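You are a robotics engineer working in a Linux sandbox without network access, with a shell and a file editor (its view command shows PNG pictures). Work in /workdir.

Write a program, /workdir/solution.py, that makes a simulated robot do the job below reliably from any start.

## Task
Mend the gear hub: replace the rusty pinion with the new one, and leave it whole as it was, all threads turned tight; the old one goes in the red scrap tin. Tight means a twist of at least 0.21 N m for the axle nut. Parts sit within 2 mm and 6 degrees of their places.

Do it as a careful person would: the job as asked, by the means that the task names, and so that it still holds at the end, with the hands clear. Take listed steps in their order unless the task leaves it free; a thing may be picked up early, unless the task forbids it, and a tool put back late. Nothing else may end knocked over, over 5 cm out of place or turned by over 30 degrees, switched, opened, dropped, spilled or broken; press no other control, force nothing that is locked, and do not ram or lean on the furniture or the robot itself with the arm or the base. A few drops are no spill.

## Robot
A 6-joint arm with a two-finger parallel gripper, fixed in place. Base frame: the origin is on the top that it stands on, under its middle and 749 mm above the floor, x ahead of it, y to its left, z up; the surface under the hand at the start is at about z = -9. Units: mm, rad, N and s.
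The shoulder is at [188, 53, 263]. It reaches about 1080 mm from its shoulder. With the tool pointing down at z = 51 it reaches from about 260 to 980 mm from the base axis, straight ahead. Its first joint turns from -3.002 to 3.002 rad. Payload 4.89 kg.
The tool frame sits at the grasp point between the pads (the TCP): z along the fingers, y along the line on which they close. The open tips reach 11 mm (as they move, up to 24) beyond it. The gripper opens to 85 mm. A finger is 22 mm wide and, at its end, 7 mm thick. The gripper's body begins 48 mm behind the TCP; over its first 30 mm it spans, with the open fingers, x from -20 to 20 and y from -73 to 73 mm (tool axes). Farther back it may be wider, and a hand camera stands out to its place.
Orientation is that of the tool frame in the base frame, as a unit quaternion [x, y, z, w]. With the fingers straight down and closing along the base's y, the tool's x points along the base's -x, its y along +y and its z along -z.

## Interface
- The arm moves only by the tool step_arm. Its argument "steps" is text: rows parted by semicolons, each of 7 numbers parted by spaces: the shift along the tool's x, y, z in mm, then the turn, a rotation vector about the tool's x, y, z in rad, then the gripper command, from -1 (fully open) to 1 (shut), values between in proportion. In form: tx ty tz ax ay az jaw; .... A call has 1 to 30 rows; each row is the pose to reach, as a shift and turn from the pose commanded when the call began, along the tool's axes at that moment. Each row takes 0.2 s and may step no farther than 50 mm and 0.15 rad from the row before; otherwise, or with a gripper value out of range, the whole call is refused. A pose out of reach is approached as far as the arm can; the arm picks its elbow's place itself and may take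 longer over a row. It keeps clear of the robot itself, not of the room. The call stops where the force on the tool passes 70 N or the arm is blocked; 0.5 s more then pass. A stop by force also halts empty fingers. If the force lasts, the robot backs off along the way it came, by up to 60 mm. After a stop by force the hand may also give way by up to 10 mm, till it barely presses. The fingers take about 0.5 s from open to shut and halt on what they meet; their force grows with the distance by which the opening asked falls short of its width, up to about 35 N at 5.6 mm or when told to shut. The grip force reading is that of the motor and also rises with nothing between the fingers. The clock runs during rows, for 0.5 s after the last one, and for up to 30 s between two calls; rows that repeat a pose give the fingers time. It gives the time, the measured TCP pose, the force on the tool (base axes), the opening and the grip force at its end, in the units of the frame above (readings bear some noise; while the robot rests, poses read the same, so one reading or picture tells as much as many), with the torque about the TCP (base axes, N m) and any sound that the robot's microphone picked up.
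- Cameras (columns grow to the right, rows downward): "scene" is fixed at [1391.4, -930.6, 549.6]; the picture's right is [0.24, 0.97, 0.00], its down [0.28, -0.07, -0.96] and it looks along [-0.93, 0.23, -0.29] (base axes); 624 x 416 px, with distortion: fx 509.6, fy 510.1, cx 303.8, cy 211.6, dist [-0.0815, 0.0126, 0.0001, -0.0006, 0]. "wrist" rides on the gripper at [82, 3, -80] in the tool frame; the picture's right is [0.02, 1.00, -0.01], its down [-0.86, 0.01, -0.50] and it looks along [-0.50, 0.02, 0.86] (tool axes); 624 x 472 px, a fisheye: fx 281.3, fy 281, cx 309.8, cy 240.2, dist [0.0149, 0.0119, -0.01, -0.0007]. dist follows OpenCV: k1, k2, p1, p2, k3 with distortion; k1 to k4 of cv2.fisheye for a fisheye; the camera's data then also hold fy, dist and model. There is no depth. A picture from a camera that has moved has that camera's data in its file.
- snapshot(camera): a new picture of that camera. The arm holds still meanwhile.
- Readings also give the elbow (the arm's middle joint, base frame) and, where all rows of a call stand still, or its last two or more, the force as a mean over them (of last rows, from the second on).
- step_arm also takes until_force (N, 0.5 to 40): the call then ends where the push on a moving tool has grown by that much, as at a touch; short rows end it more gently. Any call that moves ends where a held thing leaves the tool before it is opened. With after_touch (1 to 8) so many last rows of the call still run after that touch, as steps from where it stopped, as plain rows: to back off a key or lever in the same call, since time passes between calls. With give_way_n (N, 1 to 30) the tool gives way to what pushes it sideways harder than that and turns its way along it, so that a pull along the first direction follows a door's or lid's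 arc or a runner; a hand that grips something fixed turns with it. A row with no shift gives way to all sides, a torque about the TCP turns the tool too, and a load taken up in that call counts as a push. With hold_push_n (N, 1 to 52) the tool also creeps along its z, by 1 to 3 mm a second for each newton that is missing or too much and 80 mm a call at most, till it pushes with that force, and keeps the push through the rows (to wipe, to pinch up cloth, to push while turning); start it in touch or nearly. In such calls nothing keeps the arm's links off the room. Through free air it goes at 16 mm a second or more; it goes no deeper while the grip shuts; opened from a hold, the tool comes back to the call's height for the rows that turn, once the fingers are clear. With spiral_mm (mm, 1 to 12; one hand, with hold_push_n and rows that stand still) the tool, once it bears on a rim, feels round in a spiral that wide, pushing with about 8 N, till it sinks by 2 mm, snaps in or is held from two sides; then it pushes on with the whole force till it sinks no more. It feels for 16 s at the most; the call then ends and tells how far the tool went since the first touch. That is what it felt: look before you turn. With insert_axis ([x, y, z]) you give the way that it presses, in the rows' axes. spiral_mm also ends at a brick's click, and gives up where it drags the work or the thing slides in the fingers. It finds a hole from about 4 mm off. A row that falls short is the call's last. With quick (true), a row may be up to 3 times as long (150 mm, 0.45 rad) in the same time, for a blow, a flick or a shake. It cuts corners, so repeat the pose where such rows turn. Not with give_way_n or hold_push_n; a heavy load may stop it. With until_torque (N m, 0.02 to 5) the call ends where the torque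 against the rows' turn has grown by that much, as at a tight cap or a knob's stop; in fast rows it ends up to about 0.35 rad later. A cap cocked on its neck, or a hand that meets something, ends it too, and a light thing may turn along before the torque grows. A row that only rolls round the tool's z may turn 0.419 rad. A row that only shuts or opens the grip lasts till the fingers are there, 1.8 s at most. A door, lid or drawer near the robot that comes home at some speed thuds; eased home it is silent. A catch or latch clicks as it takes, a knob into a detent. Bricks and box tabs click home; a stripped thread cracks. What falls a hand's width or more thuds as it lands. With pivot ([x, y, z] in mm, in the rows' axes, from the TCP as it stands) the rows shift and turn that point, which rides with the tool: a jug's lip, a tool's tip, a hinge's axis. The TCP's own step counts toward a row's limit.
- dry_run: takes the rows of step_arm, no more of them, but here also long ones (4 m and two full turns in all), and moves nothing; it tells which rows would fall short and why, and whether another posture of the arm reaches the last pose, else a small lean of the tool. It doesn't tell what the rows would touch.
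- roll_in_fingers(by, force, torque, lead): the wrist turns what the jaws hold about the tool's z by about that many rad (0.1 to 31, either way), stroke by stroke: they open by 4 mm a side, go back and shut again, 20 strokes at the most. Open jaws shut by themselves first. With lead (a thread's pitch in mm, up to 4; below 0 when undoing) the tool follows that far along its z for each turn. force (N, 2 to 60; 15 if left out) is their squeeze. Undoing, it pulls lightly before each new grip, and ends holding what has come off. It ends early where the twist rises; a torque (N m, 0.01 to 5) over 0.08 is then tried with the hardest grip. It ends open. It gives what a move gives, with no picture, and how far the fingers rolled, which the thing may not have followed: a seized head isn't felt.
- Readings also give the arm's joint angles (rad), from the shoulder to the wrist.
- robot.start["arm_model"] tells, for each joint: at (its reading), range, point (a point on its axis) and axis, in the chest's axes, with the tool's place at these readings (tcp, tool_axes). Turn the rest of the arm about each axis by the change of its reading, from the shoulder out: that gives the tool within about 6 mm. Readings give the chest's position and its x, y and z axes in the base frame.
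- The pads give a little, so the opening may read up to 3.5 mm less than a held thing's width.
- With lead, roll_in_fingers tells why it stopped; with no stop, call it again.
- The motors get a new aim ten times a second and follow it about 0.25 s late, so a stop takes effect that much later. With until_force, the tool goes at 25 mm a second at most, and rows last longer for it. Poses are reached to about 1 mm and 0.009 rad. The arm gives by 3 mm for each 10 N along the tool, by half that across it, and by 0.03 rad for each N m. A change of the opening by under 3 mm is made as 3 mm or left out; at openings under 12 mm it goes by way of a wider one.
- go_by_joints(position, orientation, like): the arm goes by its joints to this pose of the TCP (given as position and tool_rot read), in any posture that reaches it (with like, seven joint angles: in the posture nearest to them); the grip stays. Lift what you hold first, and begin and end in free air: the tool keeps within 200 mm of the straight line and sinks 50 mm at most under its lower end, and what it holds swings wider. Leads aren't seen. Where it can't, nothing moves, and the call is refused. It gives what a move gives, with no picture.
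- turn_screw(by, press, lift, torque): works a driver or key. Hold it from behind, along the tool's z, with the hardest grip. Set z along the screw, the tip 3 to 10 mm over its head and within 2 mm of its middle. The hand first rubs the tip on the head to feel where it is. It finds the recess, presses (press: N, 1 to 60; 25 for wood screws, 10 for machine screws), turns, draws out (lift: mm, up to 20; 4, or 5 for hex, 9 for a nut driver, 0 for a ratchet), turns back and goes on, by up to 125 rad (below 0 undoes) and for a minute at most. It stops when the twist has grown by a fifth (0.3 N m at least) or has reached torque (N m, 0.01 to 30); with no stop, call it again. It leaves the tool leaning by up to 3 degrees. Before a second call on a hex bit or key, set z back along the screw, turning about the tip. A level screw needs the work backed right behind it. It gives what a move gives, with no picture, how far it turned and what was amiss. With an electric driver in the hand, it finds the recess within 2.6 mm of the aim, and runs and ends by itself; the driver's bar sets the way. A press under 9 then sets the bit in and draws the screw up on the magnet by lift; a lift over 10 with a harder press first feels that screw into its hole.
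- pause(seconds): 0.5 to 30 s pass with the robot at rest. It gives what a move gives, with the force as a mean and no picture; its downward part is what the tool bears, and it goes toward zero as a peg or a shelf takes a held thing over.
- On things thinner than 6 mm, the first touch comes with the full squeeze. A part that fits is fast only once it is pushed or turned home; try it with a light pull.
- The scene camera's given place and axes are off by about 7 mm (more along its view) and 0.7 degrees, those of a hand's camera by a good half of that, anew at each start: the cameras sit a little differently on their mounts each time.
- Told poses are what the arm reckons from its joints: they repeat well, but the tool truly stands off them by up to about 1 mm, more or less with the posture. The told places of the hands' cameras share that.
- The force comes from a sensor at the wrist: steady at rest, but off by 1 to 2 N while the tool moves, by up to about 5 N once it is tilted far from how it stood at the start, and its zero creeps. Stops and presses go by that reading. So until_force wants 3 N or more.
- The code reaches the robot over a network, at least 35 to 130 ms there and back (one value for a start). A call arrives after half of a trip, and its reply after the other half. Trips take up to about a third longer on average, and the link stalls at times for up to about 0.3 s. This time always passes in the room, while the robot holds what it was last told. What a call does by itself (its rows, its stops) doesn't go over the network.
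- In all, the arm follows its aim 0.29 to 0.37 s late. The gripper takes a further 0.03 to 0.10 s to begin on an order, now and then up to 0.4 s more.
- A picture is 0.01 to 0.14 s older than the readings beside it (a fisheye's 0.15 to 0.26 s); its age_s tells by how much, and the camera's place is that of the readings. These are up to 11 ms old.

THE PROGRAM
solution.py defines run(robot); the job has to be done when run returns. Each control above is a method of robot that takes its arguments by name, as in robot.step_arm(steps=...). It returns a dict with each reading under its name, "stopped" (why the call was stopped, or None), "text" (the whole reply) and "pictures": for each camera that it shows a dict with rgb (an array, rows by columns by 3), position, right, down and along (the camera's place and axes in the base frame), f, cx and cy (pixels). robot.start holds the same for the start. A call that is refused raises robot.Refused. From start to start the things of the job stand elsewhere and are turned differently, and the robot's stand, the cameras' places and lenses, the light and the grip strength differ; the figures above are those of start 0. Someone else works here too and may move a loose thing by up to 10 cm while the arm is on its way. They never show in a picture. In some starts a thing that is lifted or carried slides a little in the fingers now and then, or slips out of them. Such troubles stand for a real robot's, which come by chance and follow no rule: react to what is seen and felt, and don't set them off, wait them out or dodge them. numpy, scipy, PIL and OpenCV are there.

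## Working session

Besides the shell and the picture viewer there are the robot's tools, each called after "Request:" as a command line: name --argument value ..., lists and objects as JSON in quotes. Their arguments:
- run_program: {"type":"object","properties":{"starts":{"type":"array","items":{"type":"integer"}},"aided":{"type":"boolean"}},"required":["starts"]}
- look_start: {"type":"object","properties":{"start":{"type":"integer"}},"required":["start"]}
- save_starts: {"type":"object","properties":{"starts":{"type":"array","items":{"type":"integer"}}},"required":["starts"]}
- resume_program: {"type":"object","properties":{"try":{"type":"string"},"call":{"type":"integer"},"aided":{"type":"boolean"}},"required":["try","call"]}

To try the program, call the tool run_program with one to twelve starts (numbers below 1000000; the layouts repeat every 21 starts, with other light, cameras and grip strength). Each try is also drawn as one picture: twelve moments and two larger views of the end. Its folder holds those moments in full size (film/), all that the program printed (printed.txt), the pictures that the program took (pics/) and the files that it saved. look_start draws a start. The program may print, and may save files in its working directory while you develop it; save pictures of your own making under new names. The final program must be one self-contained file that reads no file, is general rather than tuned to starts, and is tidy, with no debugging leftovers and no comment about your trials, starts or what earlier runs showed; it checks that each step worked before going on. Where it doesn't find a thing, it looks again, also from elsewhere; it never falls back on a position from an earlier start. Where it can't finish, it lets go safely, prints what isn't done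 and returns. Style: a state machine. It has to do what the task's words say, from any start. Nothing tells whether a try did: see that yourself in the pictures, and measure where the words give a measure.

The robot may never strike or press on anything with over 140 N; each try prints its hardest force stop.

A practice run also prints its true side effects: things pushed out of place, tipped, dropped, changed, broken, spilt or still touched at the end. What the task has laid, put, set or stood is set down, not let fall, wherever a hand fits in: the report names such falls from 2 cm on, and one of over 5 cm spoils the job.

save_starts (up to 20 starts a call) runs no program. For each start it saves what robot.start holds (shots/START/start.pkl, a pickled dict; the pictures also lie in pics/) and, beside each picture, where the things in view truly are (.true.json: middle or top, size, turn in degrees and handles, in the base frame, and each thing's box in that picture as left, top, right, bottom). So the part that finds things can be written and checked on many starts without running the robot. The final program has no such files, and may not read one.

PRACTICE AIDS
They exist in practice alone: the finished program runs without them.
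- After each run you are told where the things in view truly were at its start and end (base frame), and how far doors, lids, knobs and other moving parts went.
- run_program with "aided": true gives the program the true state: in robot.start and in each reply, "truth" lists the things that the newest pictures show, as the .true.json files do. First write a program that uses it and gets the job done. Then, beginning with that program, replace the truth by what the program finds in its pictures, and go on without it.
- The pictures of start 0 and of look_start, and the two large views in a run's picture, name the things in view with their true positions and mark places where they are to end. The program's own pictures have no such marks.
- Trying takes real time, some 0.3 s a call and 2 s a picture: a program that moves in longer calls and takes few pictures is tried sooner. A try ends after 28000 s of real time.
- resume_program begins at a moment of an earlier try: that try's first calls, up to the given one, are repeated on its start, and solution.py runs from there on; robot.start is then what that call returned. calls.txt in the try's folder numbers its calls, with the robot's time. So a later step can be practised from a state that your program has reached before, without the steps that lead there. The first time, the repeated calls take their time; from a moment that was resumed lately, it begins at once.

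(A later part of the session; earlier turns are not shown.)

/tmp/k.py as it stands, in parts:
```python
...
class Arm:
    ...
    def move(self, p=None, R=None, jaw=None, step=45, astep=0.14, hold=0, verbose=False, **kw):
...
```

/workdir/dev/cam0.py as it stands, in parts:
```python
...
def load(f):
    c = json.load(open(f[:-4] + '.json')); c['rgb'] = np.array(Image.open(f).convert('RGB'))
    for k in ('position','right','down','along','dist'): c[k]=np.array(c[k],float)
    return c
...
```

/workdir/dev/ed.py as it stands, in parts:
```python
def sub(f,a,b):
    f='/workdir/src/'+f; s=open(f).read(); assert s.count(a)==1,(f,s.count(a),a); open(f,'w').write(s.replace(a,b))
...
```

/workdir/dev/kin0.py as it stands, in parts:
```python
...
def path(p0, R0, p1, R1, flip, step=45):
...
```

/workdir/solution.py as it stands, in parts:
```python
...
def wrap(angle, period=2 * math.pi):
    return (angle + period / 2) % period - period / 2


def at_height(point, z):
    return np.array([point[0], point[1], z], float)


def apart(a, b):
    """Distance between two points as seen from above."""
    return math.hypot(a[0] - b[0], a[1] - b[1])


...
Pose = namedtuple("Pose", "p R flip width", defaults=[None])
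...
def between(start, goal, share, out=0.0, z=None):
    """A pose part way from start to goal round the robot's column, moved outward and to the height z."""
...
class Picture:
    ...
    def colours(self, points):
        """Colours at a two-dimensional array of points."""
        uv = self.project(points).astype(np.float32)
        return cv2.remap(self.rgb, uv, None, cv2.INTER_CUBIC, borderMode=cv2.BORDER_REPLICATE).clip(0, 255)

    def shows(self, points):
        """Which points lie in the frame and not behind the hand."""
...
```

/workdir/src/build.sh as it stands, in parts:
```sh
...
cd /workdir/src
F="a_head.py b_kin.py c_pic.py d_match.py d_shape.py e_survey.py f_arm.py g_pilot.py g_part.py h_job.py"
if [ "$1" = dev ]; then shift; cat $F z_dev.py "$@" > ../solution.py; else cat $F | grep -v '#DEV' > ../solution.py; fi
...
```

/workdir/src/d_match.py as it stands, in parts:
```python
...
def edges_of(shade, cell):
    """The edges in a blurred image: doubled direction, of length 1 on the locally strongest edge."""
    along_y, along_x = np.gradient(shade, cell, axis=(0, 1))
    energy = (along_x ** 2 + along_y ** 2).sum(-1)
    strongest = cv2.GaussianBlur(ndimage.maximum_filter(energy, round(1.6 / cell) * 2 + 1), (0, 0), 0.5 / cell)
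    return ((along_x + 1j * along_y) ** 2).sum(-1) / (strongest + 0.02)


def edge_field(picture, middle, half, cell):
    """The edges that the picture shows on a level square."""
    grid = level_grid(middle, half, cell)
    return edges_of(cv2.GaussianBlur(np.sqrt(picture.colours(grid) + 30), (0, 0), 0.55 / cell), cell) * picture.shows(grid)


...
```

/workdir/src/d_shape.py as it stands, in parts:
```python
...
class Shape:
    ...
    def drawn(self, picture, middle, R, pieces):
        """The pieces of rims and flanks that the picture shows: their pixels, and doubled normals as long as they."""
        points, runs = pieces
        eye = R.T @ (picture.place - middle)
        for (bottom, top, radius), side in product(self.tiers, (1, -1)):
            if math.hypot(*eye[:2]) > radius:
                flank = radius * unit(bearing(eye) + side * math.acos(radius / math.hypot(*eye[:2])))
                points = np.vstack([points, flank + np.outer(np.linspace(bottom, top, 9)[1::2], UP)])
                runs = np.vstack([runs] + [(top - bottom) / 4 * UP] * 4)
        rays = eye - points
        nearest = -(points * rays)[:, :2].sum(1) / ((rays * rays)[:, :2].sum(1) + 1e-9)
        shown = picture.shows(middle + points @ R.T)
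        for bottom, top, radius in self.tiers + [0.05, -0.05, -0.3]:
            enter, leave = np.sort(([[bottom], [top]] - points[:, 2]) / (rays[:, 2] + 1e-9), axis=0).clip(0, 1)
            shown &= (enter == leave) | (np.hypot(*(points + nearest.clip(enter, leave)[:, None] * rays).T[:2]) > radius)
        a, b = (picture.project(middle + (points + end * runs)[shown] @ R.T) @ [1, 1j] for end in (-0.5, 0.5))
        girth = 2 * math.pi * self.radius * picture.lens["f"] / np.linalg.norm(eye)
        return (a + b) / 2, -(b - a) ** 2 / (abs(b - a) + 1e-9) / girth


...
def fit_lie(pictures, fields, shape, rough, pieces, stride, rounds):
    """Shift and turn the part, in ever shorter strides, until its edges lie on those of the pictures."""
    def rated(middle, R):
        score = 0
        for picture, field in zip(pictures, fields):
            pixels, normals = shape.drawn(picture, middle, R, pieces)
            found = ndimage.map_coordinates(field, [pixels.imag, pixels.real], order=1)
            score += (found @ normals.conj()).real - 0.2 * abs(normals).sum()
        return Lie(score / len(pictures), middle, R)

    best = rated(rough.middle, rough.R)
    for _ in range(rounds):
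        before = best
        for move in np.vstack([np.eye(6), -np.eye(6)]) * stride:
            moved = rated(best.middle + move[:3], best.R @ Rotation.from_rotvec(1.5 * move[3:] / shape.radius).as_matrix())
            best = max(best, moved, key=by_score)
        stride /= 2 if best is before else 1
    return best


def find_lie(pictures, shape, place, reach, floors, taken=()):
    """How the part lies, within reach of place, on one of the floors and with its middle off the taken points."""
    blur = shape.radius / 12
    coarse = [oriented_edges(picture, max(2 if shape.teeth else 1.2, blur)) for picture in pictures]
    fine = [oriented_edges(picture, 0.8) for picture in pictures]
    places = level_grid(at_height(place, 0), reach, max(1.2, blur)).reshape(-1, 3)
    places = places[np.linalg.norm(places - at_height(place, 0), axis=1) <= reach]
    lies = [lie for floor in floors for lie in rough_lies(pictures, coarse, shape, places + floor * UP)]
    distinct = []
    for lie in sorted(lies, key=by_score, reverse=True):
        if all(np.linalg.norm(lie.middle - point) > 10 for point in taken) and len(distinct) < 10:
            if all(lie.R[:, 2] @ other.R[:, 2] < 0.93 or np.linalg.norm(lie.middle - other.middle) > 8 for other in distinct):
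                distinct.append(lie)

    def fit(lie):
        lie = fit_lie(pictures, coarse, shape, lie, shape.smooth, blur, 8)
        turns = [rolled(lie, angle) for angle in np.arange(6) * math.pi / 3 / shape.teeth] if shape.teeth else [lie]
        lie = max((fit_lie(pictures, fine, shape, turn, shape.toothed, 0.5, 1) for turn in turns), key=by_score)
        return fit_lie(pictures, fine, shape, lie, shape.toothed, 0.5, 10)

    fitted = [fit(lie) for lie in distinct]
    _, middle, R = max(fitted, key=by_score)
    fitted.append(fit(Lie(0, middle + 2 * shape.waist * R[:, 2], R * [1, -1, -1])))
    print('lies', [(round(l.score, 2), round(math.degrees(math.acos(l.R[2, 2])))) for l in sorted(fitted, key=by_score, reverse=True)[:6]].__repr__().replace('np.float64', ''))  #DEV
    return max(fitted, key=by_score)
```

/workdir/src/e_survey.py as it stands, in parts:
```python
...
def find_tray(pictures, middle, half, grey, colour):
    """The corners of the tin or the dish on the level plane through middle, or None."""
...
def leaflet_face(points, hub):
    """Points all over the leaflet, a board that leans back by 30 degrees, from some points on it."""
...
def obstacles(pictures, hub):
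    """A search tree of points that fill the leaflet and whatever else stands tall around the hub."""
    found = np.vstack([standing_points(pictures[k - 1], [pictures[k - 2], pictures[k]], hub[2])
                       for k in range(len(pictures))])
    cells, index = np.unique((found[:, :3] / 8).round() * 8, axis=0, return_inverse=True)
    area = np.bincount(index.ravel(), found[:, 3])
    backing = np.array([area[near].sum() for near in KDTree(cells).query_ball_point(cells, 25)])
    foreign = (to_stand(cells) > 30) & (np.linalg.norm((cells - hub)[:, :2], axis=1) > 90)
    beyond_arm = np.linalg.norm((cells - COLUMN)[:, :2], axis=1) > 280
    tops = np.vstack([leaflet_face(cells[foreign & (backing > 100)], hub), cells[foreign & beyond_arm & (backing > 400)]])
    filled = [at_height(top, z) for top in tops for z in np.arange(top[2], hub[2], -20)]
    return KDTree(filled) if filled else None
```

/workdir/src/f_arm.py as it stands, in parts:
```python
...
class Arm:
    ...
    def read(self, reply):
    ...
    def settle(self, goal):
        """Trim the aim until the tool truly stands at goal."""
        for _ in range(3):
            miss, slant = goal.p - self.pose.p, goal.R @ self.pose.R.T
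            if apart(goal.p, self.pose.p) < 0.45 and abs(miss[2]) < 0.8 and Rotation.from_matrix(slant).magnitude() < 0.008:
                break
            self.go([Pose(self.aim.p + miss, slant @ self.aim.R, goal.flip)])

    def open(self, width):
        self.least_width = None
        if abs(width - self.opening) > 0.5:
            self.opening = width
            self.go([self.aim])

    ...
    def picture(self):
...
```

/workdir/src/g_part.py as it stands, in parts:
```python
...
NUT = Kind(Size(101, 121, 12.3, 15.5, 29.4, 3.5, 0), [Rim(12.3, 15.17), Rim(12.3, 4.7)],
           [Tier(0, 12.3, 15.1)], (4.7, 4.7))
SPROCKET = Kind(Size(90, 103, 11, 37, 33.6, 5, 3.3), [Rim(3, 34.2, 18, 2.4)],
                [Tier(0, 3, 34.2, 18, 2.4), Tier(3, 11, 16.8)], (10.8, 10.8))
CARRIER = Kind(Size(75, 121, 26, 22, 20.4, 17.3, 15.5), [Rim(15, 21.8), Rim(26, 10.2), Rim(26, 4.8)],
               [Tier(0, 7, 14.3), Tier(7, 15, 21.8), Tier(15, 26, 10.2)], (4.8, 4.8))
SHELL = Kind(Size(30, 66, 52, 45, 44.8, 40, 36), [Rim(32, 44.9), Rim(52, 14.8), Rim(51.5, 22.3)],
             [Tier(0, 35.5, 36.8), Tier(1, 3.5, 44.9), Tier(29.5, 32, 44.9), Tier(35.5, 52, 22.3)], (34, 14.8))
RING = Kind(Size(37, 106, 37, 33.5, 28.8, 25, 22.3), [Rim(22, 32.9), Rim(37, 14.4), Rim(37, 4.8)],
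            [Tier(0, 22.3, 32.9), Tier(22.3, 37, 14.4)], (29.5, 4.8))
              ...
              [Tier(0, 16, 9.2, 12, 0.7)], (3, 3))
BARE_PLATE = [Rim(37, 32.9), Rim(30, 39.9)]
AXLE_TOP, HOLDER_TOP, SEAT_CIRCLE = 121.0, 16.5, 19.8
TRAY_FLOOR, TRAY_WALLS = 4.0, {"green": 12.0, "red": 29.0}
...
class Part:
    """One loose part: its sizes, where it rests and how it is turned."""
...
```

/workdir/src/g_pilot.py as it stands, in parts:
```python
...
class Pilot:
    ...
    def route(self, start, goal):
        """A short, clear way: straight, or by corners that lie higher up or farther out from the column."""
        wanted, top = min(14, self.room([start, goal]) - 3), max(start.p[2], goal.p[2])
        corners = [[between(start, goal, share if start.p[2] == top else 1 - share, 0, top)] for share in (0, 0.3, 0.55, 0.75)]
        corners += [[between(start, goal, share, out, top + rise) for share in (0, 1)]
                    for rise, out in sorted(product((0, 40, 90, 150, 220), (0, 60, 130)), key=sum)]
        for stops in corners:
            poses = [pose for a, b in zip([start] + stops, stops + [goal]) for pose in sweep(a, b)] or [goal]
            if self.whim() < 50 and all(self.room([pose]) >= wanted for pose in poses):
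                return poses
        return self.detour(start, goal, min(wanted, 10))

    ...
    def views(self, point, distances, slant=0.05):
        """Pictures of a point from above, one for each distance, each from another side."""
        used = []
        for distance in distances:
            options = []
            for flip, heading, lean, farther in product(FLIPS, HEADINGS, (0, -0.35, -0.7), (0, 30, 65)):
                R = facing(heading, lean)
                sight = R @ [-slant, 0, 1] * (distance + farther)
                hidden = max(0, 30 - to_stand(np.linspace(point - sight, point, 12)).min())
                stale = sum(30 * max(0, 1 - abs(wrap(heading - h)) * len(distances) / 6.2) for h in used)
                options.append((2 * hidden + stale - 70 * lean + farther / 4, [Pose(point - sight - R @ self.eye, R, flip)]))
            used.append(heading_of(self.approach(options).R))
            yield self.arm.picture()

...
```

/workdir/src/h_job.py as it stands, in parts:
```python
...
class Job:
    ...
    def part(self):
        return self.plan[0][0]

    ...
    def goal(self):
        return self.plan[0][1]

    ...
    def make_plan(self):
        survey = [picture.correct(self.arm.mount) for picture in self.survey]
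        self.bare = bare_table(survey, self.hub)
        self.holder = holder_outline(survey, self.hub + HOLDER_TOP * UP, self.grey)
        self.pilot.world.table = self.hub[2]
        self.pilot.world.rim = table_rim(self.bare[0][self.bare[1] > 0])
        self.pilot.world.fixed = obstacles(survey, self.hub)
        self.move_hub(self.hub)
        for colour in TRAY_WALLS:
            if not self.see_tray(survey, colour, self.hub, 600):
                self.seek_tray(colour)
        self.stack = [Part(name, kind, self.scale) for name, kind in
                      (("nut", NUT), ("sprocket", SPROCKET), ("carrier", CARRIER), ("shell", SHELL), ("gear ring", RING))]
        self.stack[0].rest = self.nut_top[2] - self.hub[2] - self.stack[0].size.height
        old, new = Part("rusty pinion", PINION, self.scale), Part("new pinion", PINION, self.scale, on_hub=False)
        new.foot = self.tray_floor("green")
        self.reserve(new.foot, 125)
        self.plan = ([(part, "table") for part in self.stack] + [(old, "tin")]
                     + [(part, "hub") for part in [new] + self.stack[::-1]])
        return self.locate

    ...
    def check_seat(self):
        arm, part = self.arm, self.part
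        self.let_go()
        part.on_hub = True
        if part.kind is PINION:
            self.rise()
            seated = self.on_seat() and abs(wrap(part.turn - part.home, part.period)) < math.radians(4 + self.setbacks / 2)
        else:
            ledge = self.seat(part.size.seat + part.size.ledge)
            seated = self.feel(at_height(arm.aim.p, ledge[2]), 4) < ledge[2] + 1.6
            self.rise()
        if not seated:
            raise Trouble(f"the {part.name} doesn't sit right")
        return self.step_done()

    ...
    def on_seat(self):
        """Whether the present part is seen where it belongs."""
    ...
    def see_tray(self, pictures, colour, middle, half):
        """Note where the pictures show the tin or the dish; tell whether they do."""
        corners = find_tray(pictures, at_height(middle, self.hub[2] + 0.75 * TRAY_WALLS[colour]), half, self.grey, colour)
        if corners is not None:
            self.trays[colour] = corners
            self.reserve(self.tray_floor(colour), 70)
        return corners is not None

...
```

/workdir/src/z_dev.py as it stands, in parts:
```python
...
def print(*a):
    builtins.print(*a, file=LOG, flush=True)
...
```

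```bash
cd /workdir/dev && python3 - <<'E'
exec(open('ed.py').read())
sub('d_match.py','''    return edges_of(cv2.GaussianBlur(np.sqrt(picture.colours(grid) + 30), (0, 0), 0.55 / cell), cell) * picture.shows(grid)''',
'''    shade = cv2.GaussianBlur(np.sqrt(picture.colours(grid) + 30), (0, 0), 0.55 / cell)
    return edges_of(shade, cell) * picture.shows(grid)''')
sub('d_shape.py','''            shown &= (enter == leave) | (np.hypot(*(points + nearest.clip(enter, leave)[:, None] * rays).T[:2]) > radius)''',
'''            innermost = points + nearest.clip(enter, leave)[:, None] * rays
            shown &= (enter == leave) | (np.hypot(*innermost.T[:2]) > radius)''')
sub('d_shape.py','''            moved = rated(best.middle + move[:3], best.R @ Rotation.from_rotvec(1.5 * move[3:] / shape.radius).as_matrix())
            best = max(best, moved, key=by_score)''','''            turn = Rotation.from_rotvec(1.5 * move[3:] / shape.radius).as_matrix()
            best = max(best, rated(best.middle + move[:3], best.R @ turn), key=by_score)''')
sub('d_shape.py','''            if all(lie.R[:, 2] @ other.R[:, 2] < 0.93 or np.linalg.norm(lie.middle - other.middle) > 8 for other in distinct):''',
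'''            if all(lie.R[:, 2] @ R[:, 2] < 0.93 or np.linalg.norm(lie.middle - at) > 8 for _, at, R in distinct):''')
sub('f_arm.py','''            if apart(goal.p, self.pose.p) < 0.45 and abs(miss[2]) < 0.8 and Rotation.from_matrix(slant).magnitude() < 0.008:''',
'''            if math.hypot(*miss[:2]) < 0.45 and abs(miss[2]) < 0.8 and Rotation.from_matrix(slant).magnitude() < 0.008:''')
sub('g_pilot.py','''        corners = [[between(start, goal, share if start.p[2] == top else 1 - share, 0, top)] for share in (0, 0.3, 0.55, 0.75)]''',
'''        corners = [[between(start, goal, share if start.p[2] == top else 1 - share, 0, top)]
                   for share in (0, 0.3, 0.55, 0.75)]''')
sub('g_pilot.py','''                options.append((2 * hidden + stale - 70 * lean + farther / 4, [Pose(point - sight - R @ self.eye, R, flip)]))''',
'''                pose = Pose(point - sight - R @ self.eye, R, flip)
                options.append((2 * hidden + stale - 70 * lean + farther / 4, [pose]))''')
sub('e_survey.py','''    tops = np.vstack([leaflet_face(cells[foreign & (backing > 100)], hub), cells[foreign & beyond_arm & (backing > 400)]])''',
'''    leaflet = leaflet_face(cells[foreign & (backing > 100)], hub)
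    tops = np.vstack([leaflet, cells[foreign & beyond_arm & (backing > 400)]])''')
sub('h_job.py','''        self.stack = [Part(name, kind, self.scale) for name, kind in
                      (("nut", NUT), ("sprocket", SPROCKET), ("carrier", CARRIER), ("shell", SHELL), ("gear ring", RING))]''',
'''        self.stack = [Part(name, kind, self.scale) for name, kind in STACK.items()]''')
sub('g_part.py','''BARE_PLATE =''','''STACK = {"nut": NUT, "sprocket": SPROCKET, "carrier": CARRIER, "shell": SHELL, "gear ring": RING}
BARE_PLATE =''')
sub('h_job.py','''            seated = self.on_seat() and abs(wrap(part.turn - part.home, part.period)) < math.radians(4 + self.setbacks / 2)''',
'''            play = math.radians(4 + self.setbacks / 2)
            seated = self.on_seat() and abs(wrap(part.turn - part.home, part.period)) < play''')
sub('h_job.py','''        corners = find_tray(pictures, at_height(middle, self.hub[2] + 0.75 * TRAY_WALLS[colour]), half, self.grey, colour)''',
'''        middle = at_height(middle, self.hub[2] + 0.75 * TRAY_WALLS[colour])
        corners = find_tray(pictures, middle, half, self.grey, colour)''')
E
cd ../src; ./build.sh; cd ..; awk 'length>120{print FILENAME": "FNR": "length}' solution.py; cp solution.py /workdir/dev/final_a.py
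```

```text
1856 ../solution.py
```

Request:
run_program --starts '[20,2001,2002,2003,2004,2005,2006,2007,2008,2009,2010,2011]' --aided false

```text
start 20: the program ran to its end; ended at 754 s after 458 calls; force stops 0; side effects: none; picture: runs/037_start20/film.png
truly, at the start (base frame, mm): hub holder middle [312.0, 480.0, 58.0], turned -91.0 degrees; new pinion middle [278.0, 237.0, 8.0], turned 153.0 degrees; hub shell middle [312.0, 480.0, 54.0], turned -91.0 degrees; sprocket middle [312.0, 480.0, 94.0], turned -91.0 degrees; axle nut middle [312.0, 480.0, 106.0], turned 81.0 degrees; hub scrap top [319.0, 638.0, 0.0], turned -93.0 degrees; reamer middle [810.0, 124.0, 326.0], turned to -0.0 degrees (shut 0.0, open 360.0); green spares dish middle [268.0, 253.0, 2.0], turned -99.0 degrees; orange half middle [796.0, 445.0, 177.0], turned -45.0 degrees; citrus press middle [811.0, 130.0, 281.0], turned 170.0 degrees; press arm middle [804.0, 86.0, 543.0], turned to 74.9 degrees (shut 0.0, open 75.0)
truly, at the end (base frame, mm): hub holder middle [312.0, 480.0, 58.0], turned -91.0 degrees; hub shell middle [312.0, 480.0, 54.0], turned -91.0 degrees; sprocket middle [313.0, 480.0, 94.0], turned -91.0 degrees; axle nut middle [312.0, 480.0, 106.0], turned 126.0 degrees; rusty pinion middle [320.0, 640.0, 9.0], turned -180.0 degrees; hub scrap top [319.0, 638.0, 0.0], turned -93.0 degrees; red scrap tin middle [319.0, 638.0, 11.0], turned -93.0 degrees; green spares dish middle [268.0, 253.0, 2.0], turned -99.0 degrees; leaflet middle [568.0, 763.0, 124.0], turned -103.0 degrees
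truly, parts that move: reamer turns from 0 (shut) to 360 (open) degrees: -0 at the start, -0 to -0 on the way, -0 at the end; press arm turns from 0 (shut) to 75 (open) degrees: 74.9 at the start, 74.9 to 74.9 on the way, 74.9 at the end
park: the part left the fingers
grasp: the fingers closed to 0 mm, not to 21 mm
The hub is mended: new pinion in, nut tight, the rusty pinion in the tin.

start 2001: the program ran to its end; ended at 828 s after 469 calls; force stops 0; side effects: none; picture: runs/037_start2001/film.png
truly, at the start (base frame, mm): hub holder middle [262.0, -226.0, 63.0], turned 169.0 degrees; new pinion middle [52.0, -269.0, 11.0], turned -99.0 degrees; hub shell middle [262.0, -226.0, 58.0], turned 169.0 degrees; sprocket middle [262.0, -226.0, 100.0], turned 169.0 degrees; axle nut middle [262.0, -226.0, 112.0], turned 169.0 degrees; hub scrap top [475.0, -173.0, 3.0], turned 175.0 degrees; red scrap tin middle [475.0, -173.0, 14.0], turned 175.0 degrees; leaflet middle [613.0, -415.0, 132.0], turned -179.0 degrees
truly, at the end (base frame, mm): hub holder middle [262.0, -226.0, 63.0], turned 169.0 degrees; hub shell middle [262.0, -225.0, 58.0], turned 168.0 degrees; sprocket middle [262.0, -225.0, 100.0], turned 168.0 degrees; axle nut middle [262.0, -226.0, 112.0], turned -169.0 degrees; rusty pinion middle [474.0, -173.0, 11.0], turned -150.0 degrees; hub scrap top [475.0, -173.0, 3.0], turned 175.0 degrees; green spares dish middle [63.0, -252.0, 5.0], turned -147.0 degrees; red scrap tin middle [475.0, -173.0, 14.0], turned 175.0 degrees; leaflet middle [613.0, -415.0, 132.0], turned -179.0 degrees
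truly, parts that move: reamer turns from 0 (shut) to 360 (open) degrees: -0 at the start, -0 to -0 on the way, -0 at the end
The hub is mended: new pinion in, nut tight, the rusty pinion in the tin.

start 2002: the program ran to its end; ended at 985 s after 566 calls; force stops 0; side effects: none; picture: runs/037_start2002/film.png
truly, at the start (base frame, mm): hub holder middle [243.0, -515.0, 54.0], turned 78.0 degrees; new pinion middle [-11.0, -388.0, 6.0], turned 99.0 degrees; hub shell middle [243.0, -515.0, 50.0], turned 78.0 degrees; sprocket middle [243.0, -515.0, 89.0], turned 78.0 degrees; axle nut middle [243.0, -515.0, 100.0], turned -142.0 degrees; hub scrap top [258.0, -681.0, -2.0], turned 127.0 degrees; red scrap tin middle [258.0, -681.0, 8.0], turned 127.0 degrees
truly, at the end (base frame, mm): hub holder middle [243.0, -515.0, 54.0], turned 78.0 degrees; hub shell middle [243.0, -515.0, 50.0], turned 75.0 degrees; sprocket middle [243.0, -516.0, 89.0], turned 78.0 degrees; axle nut middle [243.0, -515.0, 100.0], turned 28.0 degrees; rusty pinion middle [261.0, -681.0, 6.0], turned 48.0 degrees; hub scrap top [258.0, -682.0, -2.0], turned 127.0 degrees; red scrap tin middle [258.0, -682.0, 8.0], turned 127.0 degrees; green spares dish middle [4.0, -390.0, 0.0], turned 145.0 degrees; leaflet middle [136.0, -870.0, 125.0], turned 128.0 degrees
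park: the part left the fingers
lift: the part left the fingers
park: the part left the fingers
The hub is mended: new pinion in, nut tight, the rusty pinion in the tin.

start 2003: the program ran to its end; ended at 774 s after 447 calls; force stops 0; side effects: none; picture: runs/037_start2003/film.png
truly, at the start (base frame, mm): hub holder middle [484.0, -507.0, 53.0], turned -8.0 degrees; new pinion middle [736.0, -457.0, 5.0], turned -109.0 degrees; hub shell middle [484.0, -507.0, 49.0], turned -8.0 degrees; sprocket middle [484.0, -507.0, 88.0], turned -8.0 degrees; axle nut middle [484.0, -507.0, 99.0], turned -8.0 degrees; hub scrap top [292.0, -395.0, -3.0], turned -2.0 degrees; leaflet middle [321.0, -184.0, 120.0], turned 4.0 degrees; red scrap tin middle [292.0, -395.0, 8.0], turned -2.0 degrees
truly, at the end (base frame, mm): hub holder middle [484.0, -507.0, 53.0], turned -8.0 degrees; hub shell middle [484.0, -507.0, 49.0], turned -9.0 degrees; sprocket middle [484.0, -508.0, 88.0], turned -8.0 degrees; axle nut middle [484.0, -507.0, 99.0], turned -34.0 degrees; rusty pinion middle [292.0, -394.0, 5.0], turned -151.0 degrees; hub scrap top [292.0, -395.0, -3.0], turned -2.0 degrees; red scrap tin middle [292.0, -395.0, 8.0], turned -2.0 degrees; green spares dish middle [716.0, -456.0, -1.0], turned 29.0 degrees; leaflet middle [321.0, -184.0, 120.0], turned 4.0 degrees
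truly, parts that move: reamer turns from 0 (shut) to 360 (open) degrees: -0 at the start, -0 to -0 on the way, -0 at the end
The hub is mended: new pinion in, nut tight, the rusty pinion in the tin.

start 2004: the program ran to its end; ended at 901 s after 489 calls; force stops 0; side effects: none; picture: runs/037_start2004/film.png
truly, at the start (base frame, mm): hub holder middle [258.0, 592.0, 54.0], turned 27.0 degrees; new pinion middle [463.0, 594.0, 2.0], turned -82.0 degrees; hub shell middle [258.0, 592.0, 50.0], turned 27.0 degrees; sprocket middle [258.0, 592.0, 92.0], turned 27.0 degrees; axle nut middle [258.0, 592.0, 104.0], turned 27.0 degrees; hub scrap top [330.0, 410.0, -6.0], turned -99.0 degrees; leaflet middle [-79.0, 480.0, 118.0], turned 45.0 degrees
truly, at the end (base frame, mm): hub holder middle [258.0, 592.0, 54.0], turned 27.0 degrees; hub shell middle [258.0, 592.0, 50.0], turned 21.0 degrees; sprocket middle [258.0, 592.0, 92.0], turned 27.0 degrees; axle nut middle [258.0, 592.0, 104.0], turned 35.0 degrees; rusty pinion middle [330.0, 410.0, 2.0], turned 0.0 degrees; hub scrap top [330.0, 410.0, -6.0], turned -99.0 degrees; red scrap tin middle [330.0, 410.0, 5.0], turned -99.0 degrees; green spares dish middle [461.0, 573.0, -4.0], turned 62.0 degrees; leaflet middle [-79.0, 480.0, 118.0], turned 45.0 degrees; orange half middle [-52.0, 861.0, 172.0], turned 50.0 degrees; orange dish middle [-49.0, 898.0, 157.0], turned 85.0 degrees
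truly, parts that move: timer start button slides from 0 (shut) to 3 (open) mm: -0 at the start, -0 to -0 on the way, -0 at the end
fit: the nut doesn't go on
The hub is mended: new pinion in, nut tight, the rusty pinion in the tin.

start 2005: the program ran to its end; ended at 790 s after 470 calls; force stops 0; side effects: none; picture: runs/037_start2005/film.png
truly, at the start (base frame, mm): hub holder middle [431.0, -279.0, 52.0], turned 161.0 degrees; new pinion middle [225.0, -264.0, 4.0], turned 91.0 degrees; hub shell middle [431.0, -279.0, 48.0], turned 161.0 degrees; sprocket carrier middle [431.0, -279.0, 80.0], turned 161.0 degrees; sprocket middle [431.0, -279.0, 88.0], turned 161.0 degrees; axle nut middle [431.0, -279.0, 99.0], turned 161.0 degrees; hub scrap top [470.0, -100.0, -5.0], turned -162.0 degrees; red scrap tin middle [470.0, -100.0, 6.0], turned -162.0 degrees
truly, at the end (base frame, mm): hub holder middle [431.0, -279.0, 52.0], turned 161.0 degrees; hub shell middle [430.0, -280.0, 48.0], turned 165.0 degrees; sprocket carrier middle [431.0, -279.0, 80.0], turned 162.0 degrees; sprocket middle [432.0, -279.0, 87.0], turned 161.0 degrees; axle nut middle [431.0, -279.0, 99.0], turned -78.0 degrees; rusty pinion middle [469.0, -100.0, 3.0], turned 167.0 degrees; hub scrap top [470.0, -100.0, -5.0], turned -162.0 degrees; red scrap tin middle [470.0, -100.0, 6.0], turned -162.0 degrees; green spares dish middle [236.0, -249.0, -2.0], turned 162.0 degrees; leaflet middle [796.0, -402.0, 124.0], turned -168.0 degrees; orange half middle [539.0, -702.0, 174.0], turned -121.0 degrees
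truly, parts that move: reamer turns from 0 (shut) to 360 (open) degrees: 0 at the start, 0 to 0 on the way, 0 at the end
lift: the part left the fingers
lift: the part left the fingers
The hub is mended: new pinion in, nut tight, the rusty pinion in the tin.

start 2006: the program ran to its end; ended at 812 s after 470 calls; force stops 0; side effects: none; picture: runs/037_start2006/film.png
truly, at the start (base frame, mm): hub holder middle [349.0, -170.0, 53.0], turned -163.0 degrees; new pinion middle [48.0, -224.0, 4.0], turned -4.0 degrees; hub shell middle [349.0, -170.0, 49.0], turned -163.0 degrees; sprocket middle [349.0, -170.0, 88.0], turned -163.0 degrees; axle nut middle [349.0, -170.0, 100.0], turned -163.0 degrees; hub scrap top [506.0, -91.0, -4.0], turned -173.0 degrees; orange half middle [433.0, -622.0, 173.0], turned -115.0 degrees; orange dish middle [440.0, -658.0, 160.0], turned -80.0 degrees; orange half middle [446.0, -694.0, 173.0], turned -45.0 degrees; citrus press middle [140.0, -741.0, 280.0], turned 100.0 degrees; leaflet middle [676.0, -303.0, 119.0], turned -169.0 degrees
truly, at the end (base frame, mm): hub holder middle [349.0, -170.0, 53.0], turned -163.0 degrees; hub shell middle [349.0, -171.0, 49.0], turned -165.0 degrees; sprocket middle [350.0, -170.0, 88.0], turned -164.0 degrees; axle nut middle [349.0, -170.0, 100.0], turned -81.0 degrees; rusty pinion middle [505.0, -92.0, 4.0], turned 149.0 degrees; hub scrap top [506.0, -91.0, -4.0], turned -173.0 degrees; red scrap tin middle [506.0, -91.0, 7.0], turned -173.0 degrees; green spares dish middle [69.0, -213.0, -2.0], turned -118.0 degrees; leaflet middle [676.0, -303.0, 119.0], turned -169.0 degrees
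truly, parts that move: reamer turns from 0 (shut) to 360 (open) degrees: 0 at the start, 0 to 0 on the way, 0 at the end; timer start button slides from 0 (shut) to 3 (open) mm: -0 at the start, -0 to -0 on the way, -0 at the end
The hub is mended: new pinion in, nut tight, the rusty pinion in the tin.

start 2007: the program ran to its end; ended at 856 s after 484 calls; force stops 0; side effects: none; picture: runs/037_start2007/film.png
truly, at the start (base frame, mm): hub holder middle [434.0, 30.0, 62.0], turned -135.0 degrees; new pinion middle [219.0, -216.0, 12.0], turned 14.0 degrees; hub shell middle [434.0, 30.0, 58.0], turned -135.0 degrees; sprocket carrier middle [434.0, 30.0, 91.0], turned -135.0 degrees; sprocket middle [434.0, 30.0, 99.0], turned -135.0 degrees; axle nut middle [434.0, 30.0, 113.0], turned 26.0 degrees; hub scrap top [537.0, -185.0, 4.0], turned -81.0 degrees
truly, at the end (base frame, mm): hub holder middle [434.0, 30.0, 62.0], turned -135.0 degrees; hub shell middle [434.0, 31.0, 58.0], turned -135.0 degrees; sprocket carrier middle [434.0, 30.0, 91.0], turned -135.0 degrees; sprocket middle [434.0, 30.0, 99.0], turned -135.0 degrees; axle nut middle [434.0, 30.0, 111.0], turned -89.0 degrees; rusty pinion middle [538.0, -183.0, 12.0], turned -150.0 degrees; hub scrap top [537.0, -185.0, 4.0], turned -81.0 degrees; red scrap tin middle [537.0, -185.0, 14.0], turned -81.0 degrees; green spares dish middle [228.0, -188.0, 6.0], turned 178.0 degrees
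lift: the part left the fingers
grasp: the fingers closed to 0 mm, not to 46 mm
The hub is mended: new pinion in, nut tight, the rusty pinion in the tin.

start 2008: the program ran to its end; ended at 867 s after 506 calls; force stops 0; side effects: none; picture: runs/037_start2008/film.png
truly, at the start (base frame, mm): hub holder middle [214.0, -454.0, 58.0], turned 132.0 degrees; new pinion middle [-5.0, -346.0, 8.0], turned 85.0 degrees; hub shell middle [214.0, -454.0, 53.0], turned 132.0 degrees; sprocket carrier middle [214.0, -454.0, 86.0], turned 132.0 degrees; sprocket middle [214.0, -454.0, 94.0], turned 132.0 degrees; axle nut middle [214.0, -454.0, 106.0], turned 79.0 degrees; hub scrap top [309.0, -652.0, 0.0], turned 129.0 degrees; red scrap tin middle [309.0, -652.0, 11.0], turned 129.0 degrees; leaflet middle [213.0, -826.0, 128.0], turned 139.0 degrees; green spares dish middle [15.0, -353.0, 2.0], turned 135.0 degrees
truly, at the end (base frame, mm): hub holder middle [214.0, -454.0, 58.0], turned 132.0 degrees; hub shell middle [213.0, -454.0, 53.0], turned 134.0 degrees; sprocket carrier middle [214.0, -454.0, 86.0], turned 133.0 degrees; sprocket middle [214.0, -455.0, 94.0], turned 133.0 degrees; axle nut middle [214.0, -454.0, 105.0], turned 74.0 degrees; rusty pinion middle [308.0, -652.0, 8.0], turned -179.0 degrees; hub scrap top [309.0, -652.0, 0.0], turned 129.0 degrees; red scrap tin middle [309.0, -652.0, 11.0], turned 129.0 degrees; green spares dish middle [15.0, -353.0, 2.0], turned 135.0 degrees; leaflet middle [213.0, -826.0, 128.0], turned 139.0 degrees
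The hub is mended: new pinion in, nut tight, the rusty pinion in the tin.

start 2009: the simulator could not run this start; take another

start 2010: the program ran to its end; ended at 793 s after 451 calls; force stops 0; side effects: none; picture: runs/037_start2010/film.png
truly, at the start (base frame, mm): hub holder middle [261.0, -362.0, 61.0], turned 174.0 degrees; new pinion middle [89.0, -260.0, 11.0], turned 75.0 degrees; hub shell middle [261.0, -362.0, 57.0], turned 174.0 degrees; sprocket carrier middle [261.0, -362.0, 90.0], turned 174.0 degrees; sprocket middle [261.0, -362.0, 98.0], turned 174.0 degrees; axle nut middle [261.0, -362.0, 110.0], turned -59.0 degrees; hub scrap top [500.0, -285.0, 3.0], turned 170.0 degrees; red scrap tin middle [500.0, -285.0, 13.0], turned 170.0 degrees; leaflet middle [589.0, -495.0, 123.0], turned 172.0 degrees
truly, at the end (base frame, mm): hub holder middle [261.0, -362.0, 61.0], turned 174.0 degrees; hub shell middle [261.0, -361.0, 57.0], turned 173.0 degrees; sprocket carrier middle [262.0, -362.0, 89.0], turned 173.0 degrees; sprocket middle [262.0, -362.0, 98.0], turned 174.0 degrees; axle nut middle [261.0, -362.0, 109.0], turned 144.0 degrees; rusty pinion middle [502.0, -285.0, 11.0], turned -60.0 degrees; hub scrap top [500.0, -285.0, 3.0], turned 170.0 degrees; green spares dish middle [101.0, -255.0, 5.0], turned -168.0 degrees; red scrap tin middle [500.0, -285.0, 13.0], turned 170.0 degrees; leaflet middle [589.0, -495.0, 123.0], turned 172.0 degrees; orange half middle [277.0, -751.0, 180.0], turned -115.0 degrees; orange dish middle [284.0, -789.0, 167.0], turned -80.0 degrees
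truly, parts that move: reamer turns from 0 (shut) to 360 (open) degrees: 0 at the start, 0 to 0 on the way, 0 at the end
The hub is mended: new pinion in, nut tight, the rusty pinion in the tin.

start 2011: the program ran to its end; ended at 4420 s after 1957 calls; force stops 0; side effects: hub nut on the floor; picture: runs/037_start2011/film.png
truly, at the start (base frame, mm): hub holder middle [255.0, -504.0, 57.0], turned 138.0 degrees; new pinion middle [38.0, -416.0, 8.0], turned 40.0 degrees; hub shell middle [255.0, -504.0, 53.0], turned 138.0 degrees; sprocket middle [255.0, -504.0, 92.0], turned 138.0 degrees; axle nut middle [255.0, -504.0, 104.0], turned 138.0 degrees; hub scrap top [325.0, -654.0, 0.0], turned 124.0 degrees; orange half middle [-118.0, -908.0, 179.0], turned -171.0 degrees; orange dish middle [-145.0, -934.0, 165.0], turned -136.0 degrees; orange half middle [-172.0, -961.0, 179.0], turned -101.0 degrees; leaflet middle [204.0, -861.0, 119.0], turned 125.0 degrees
truly, at the end (base frame, mm): hub holder middle [255.0, -504.0, 57.0], turned 138.0 degrees; hub shell middle [256.0, -504.0, 53.0], turned 135.0 degrees; sprocket carrier middle [256.0, -504.0, 84.0], turned 137.0 degrees; sprocket middle [256.0, -503.0, 92.0], turned 138.0 degrees; rusty pinion middle [327.0, -654.0, 8.0], turned 44.0 degrees; hub scrap top [325.0, -654.0, 0.0], turned 124.0 degrees; green spares dish middle [81.0, -427.0, 2.0], turned 96.0 degrees; red scrap tin middle [325.0, -654.0, 11.0], turned 124.0 degrees; orange t-shirt middle [-232.0, -201.0, 33.0], its own corners (two of the hem, then the upper outer ends) [[-176.0, -164.0, -2.0], [-217.0, -215.0, -2.0], [-292.0, -165.0, 18.0], [-152.0, -204.0, -2.0]], the middle of its top edge [-327.0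, -240.0, -2.0], 15% lying open; leaflet middle [204.0, -861.0, 119.0], turned 125.0 degrees
lift: the part left the fingers
fit: the part left the fingers
search: the nut isn't in sight
grasp: the fingers met something on their way to the nut
grasp: the fingers closed to 0 mm, not to 31 mm
grasp: the fingers closed to 0 mm, not to 12 mm
grasp: the fingers closed to 0 mm, not to 31 mm
grasp: the fingers closed to 0 mm, not to 31 mm
search: the nut isn't in sight
grasp: the fingers closed to 0 mm, not to 12 mm
grasp: the fingers closed to 0 mm, not to 31 mm
search: the nut isn't in sight
grasp: the fingers closed to 0 mm, not to 31 mm
grasp: the fingers closed to 0 mm, not to 31 mm
search: the nut isn't in sight
grasp: the fingers closed to 0 mm, not to 12 mm
Not done: nut to the hub
```

View /workdir/runs/037_start2011/film.png

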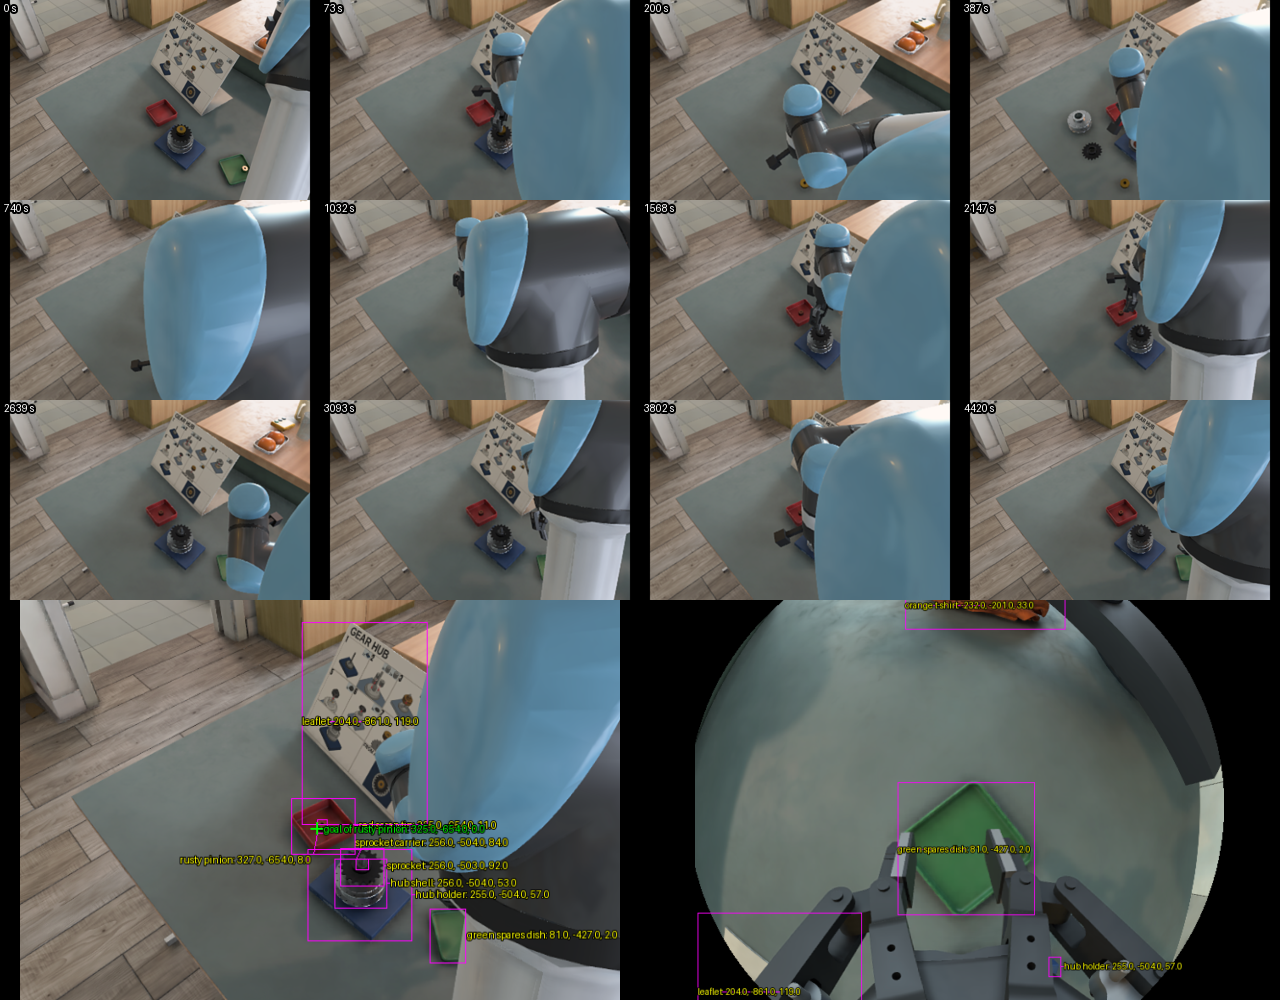

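View /workdir/runs/037_start20/film.png

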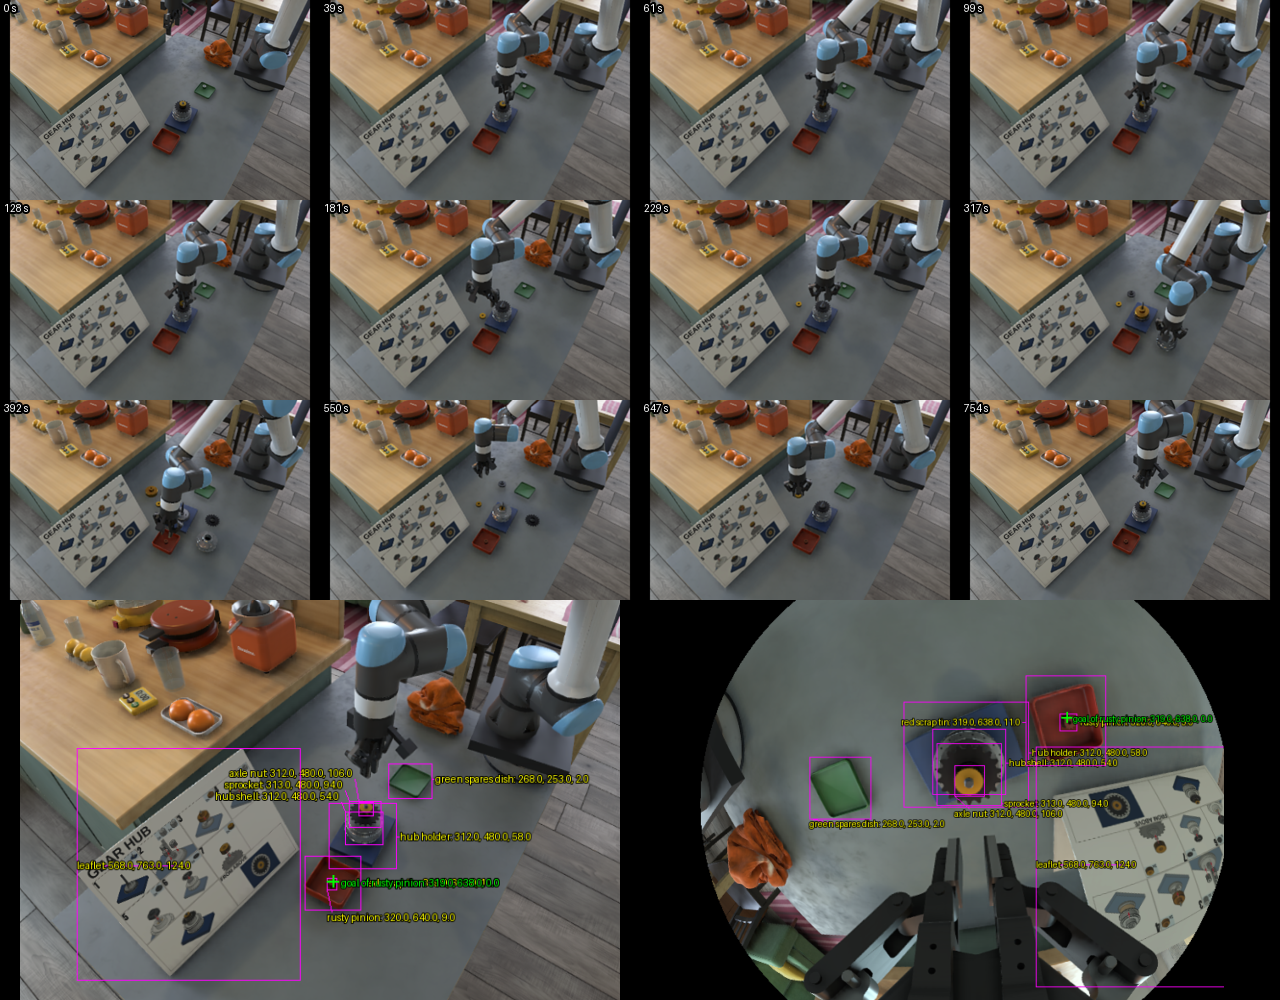

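```bash
cd /workdir/runs/037_start2011; ls; ls pics | wc -l; ls pics | head -5; head -5 calls.txt; awk '$2>640 && $2<800' calls.txt | tr '\n' ';'
```

```text
calls.txt
film
film.png
pics
printed.txt
solution.py
1420
000_scene.json
000_scene.png
000_wrist.json
000_wrist.png
005_wrist.json
1 2.4 s step_arm
2 5.5 s step_arm
3 6.7 s step_arm
4 7.1 s snapshot
5 10.9 s step_arm
364 640.1 s step_arm;365 640.5 s snapshot;366 643.1 s step_arm;367 643.5 s snapshot;368 647.6 s step_arm;369 647.7 s dry_run;370 650.6 s step_arm;371 651.6 s step_arm;372 652.6 s step_arm;373 653.6 s step_arm;374 656.0 s step_arm;375 656.9 s step_arm;376 657.9 s step_arm;377 658.9 s step_arm;378 660.1 s step_arm;379 663.9 s step_arm;380 666.1 s step_arm;381 666.2 s dry_run;382 667.3 s step_arm;383 668.3 s step_arm;384 669.3 s step_arm;385 670.2 s step_arm;386 677.0 s step_arm;387 679.4 s step_arm;388 680.5 s step_arm;389 681.5 s step_arm;390 683.5 s step_arm;391 684.5 s step_arm;392 687.1 s step_arm;393 688.2 s step_arm;394 689.7 s step_arm;395 690.1 s snapshot;396 692.7 s step_arm;397 693.0 s snapshot;398 695.2 s step_arm;399 695.3 s dry_run;400 698.5 s step_arm;401 700.6 s step_arm;402 701.8 s step_arm;403 705.6 s step_arm;404 708.0 s step_arm;405 708.1 s dry_run;406 710.1 s step_arm;407 711.2 s step_arm;408 712.2 s step_arm;409 713.2 s step_arm;410 717.0 s step_arm;411 718.2 s step_arm;412 719.2 s step_arm;413 721.0 s step_arm;414 721.9 s step_arm;415 724.3 s step_arm;416 726.0 s step_arm;417 727.4 s step_arm;418 727.8 s snapshot;419 730.5 s step_arm;420 730.9 s snapshot;421 733.1 s step_arm;422 733.2 s dry_run;423 736.1 s step_arm;424 738.5 s step_arm;425 739.7 s step_arm;426 743.5 s step_arm;427 745.7 s step_arm;428 747.1 s step_arm;429 748.6 s step_arm;430 749.0 s snapshot;431 752.3 s step_arm;432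 752.7 s snapshot;433 756.0 s step_arm;434 756.4 s snapshot;435 759.7 s step_arm;436 760.1 s snapshot;437 761.5 s step_arm;438 762.9 s step_arm;439 763.3 s snapshot;440 766.6 s step_arm;441 767.0 s snapshot;442 770.3 s step_arm;443 770.7 s snapshot;444 774.0 s step_arm;445 774.4 s snapshot;446 793.4 s step_arm;447 793.8 s snapshot;448 795.8 s step_arm;449 796.2 s snapshot;450 798.1 s step_arm;451 798.5 s snapshot;
```

```bash
cd /workdir/runs/037_start2011; ls pics | grep png | awk -F_ '$1>=415 && $1<=450' | tr '\n' ' '; python3 - <<'E'
import cv2,numpy as np,glob,json,os
fs=sorted(f for f in glob.glob('pics/*_wrist.png') if 415<=int(os.path.basename(f).split('_')[0])<=447)[:9]
for f in fs: print(f, np.round(json.load(open(f[:-4]+'.json'))['position']))
ims=[cv2.resize(cv2.imread(f),(468,354)) for f in fs]
while len(ims)<9: ims.append(ims[0]*0)
cv2.imwrite('/tmp/v.png',np.vstack([np.hstack(ims[i:i+3]) for i in (0,3,6)]))
E
```

```text
416_wrist.png 445_wrist.png 447_wrist.png pics/416_wrist.png [ 215. -326.  184.]
pics/445_wrist.png [ 259. -497.  244.]
pics/447_wrist.png [ 426. -478.  170.]
```

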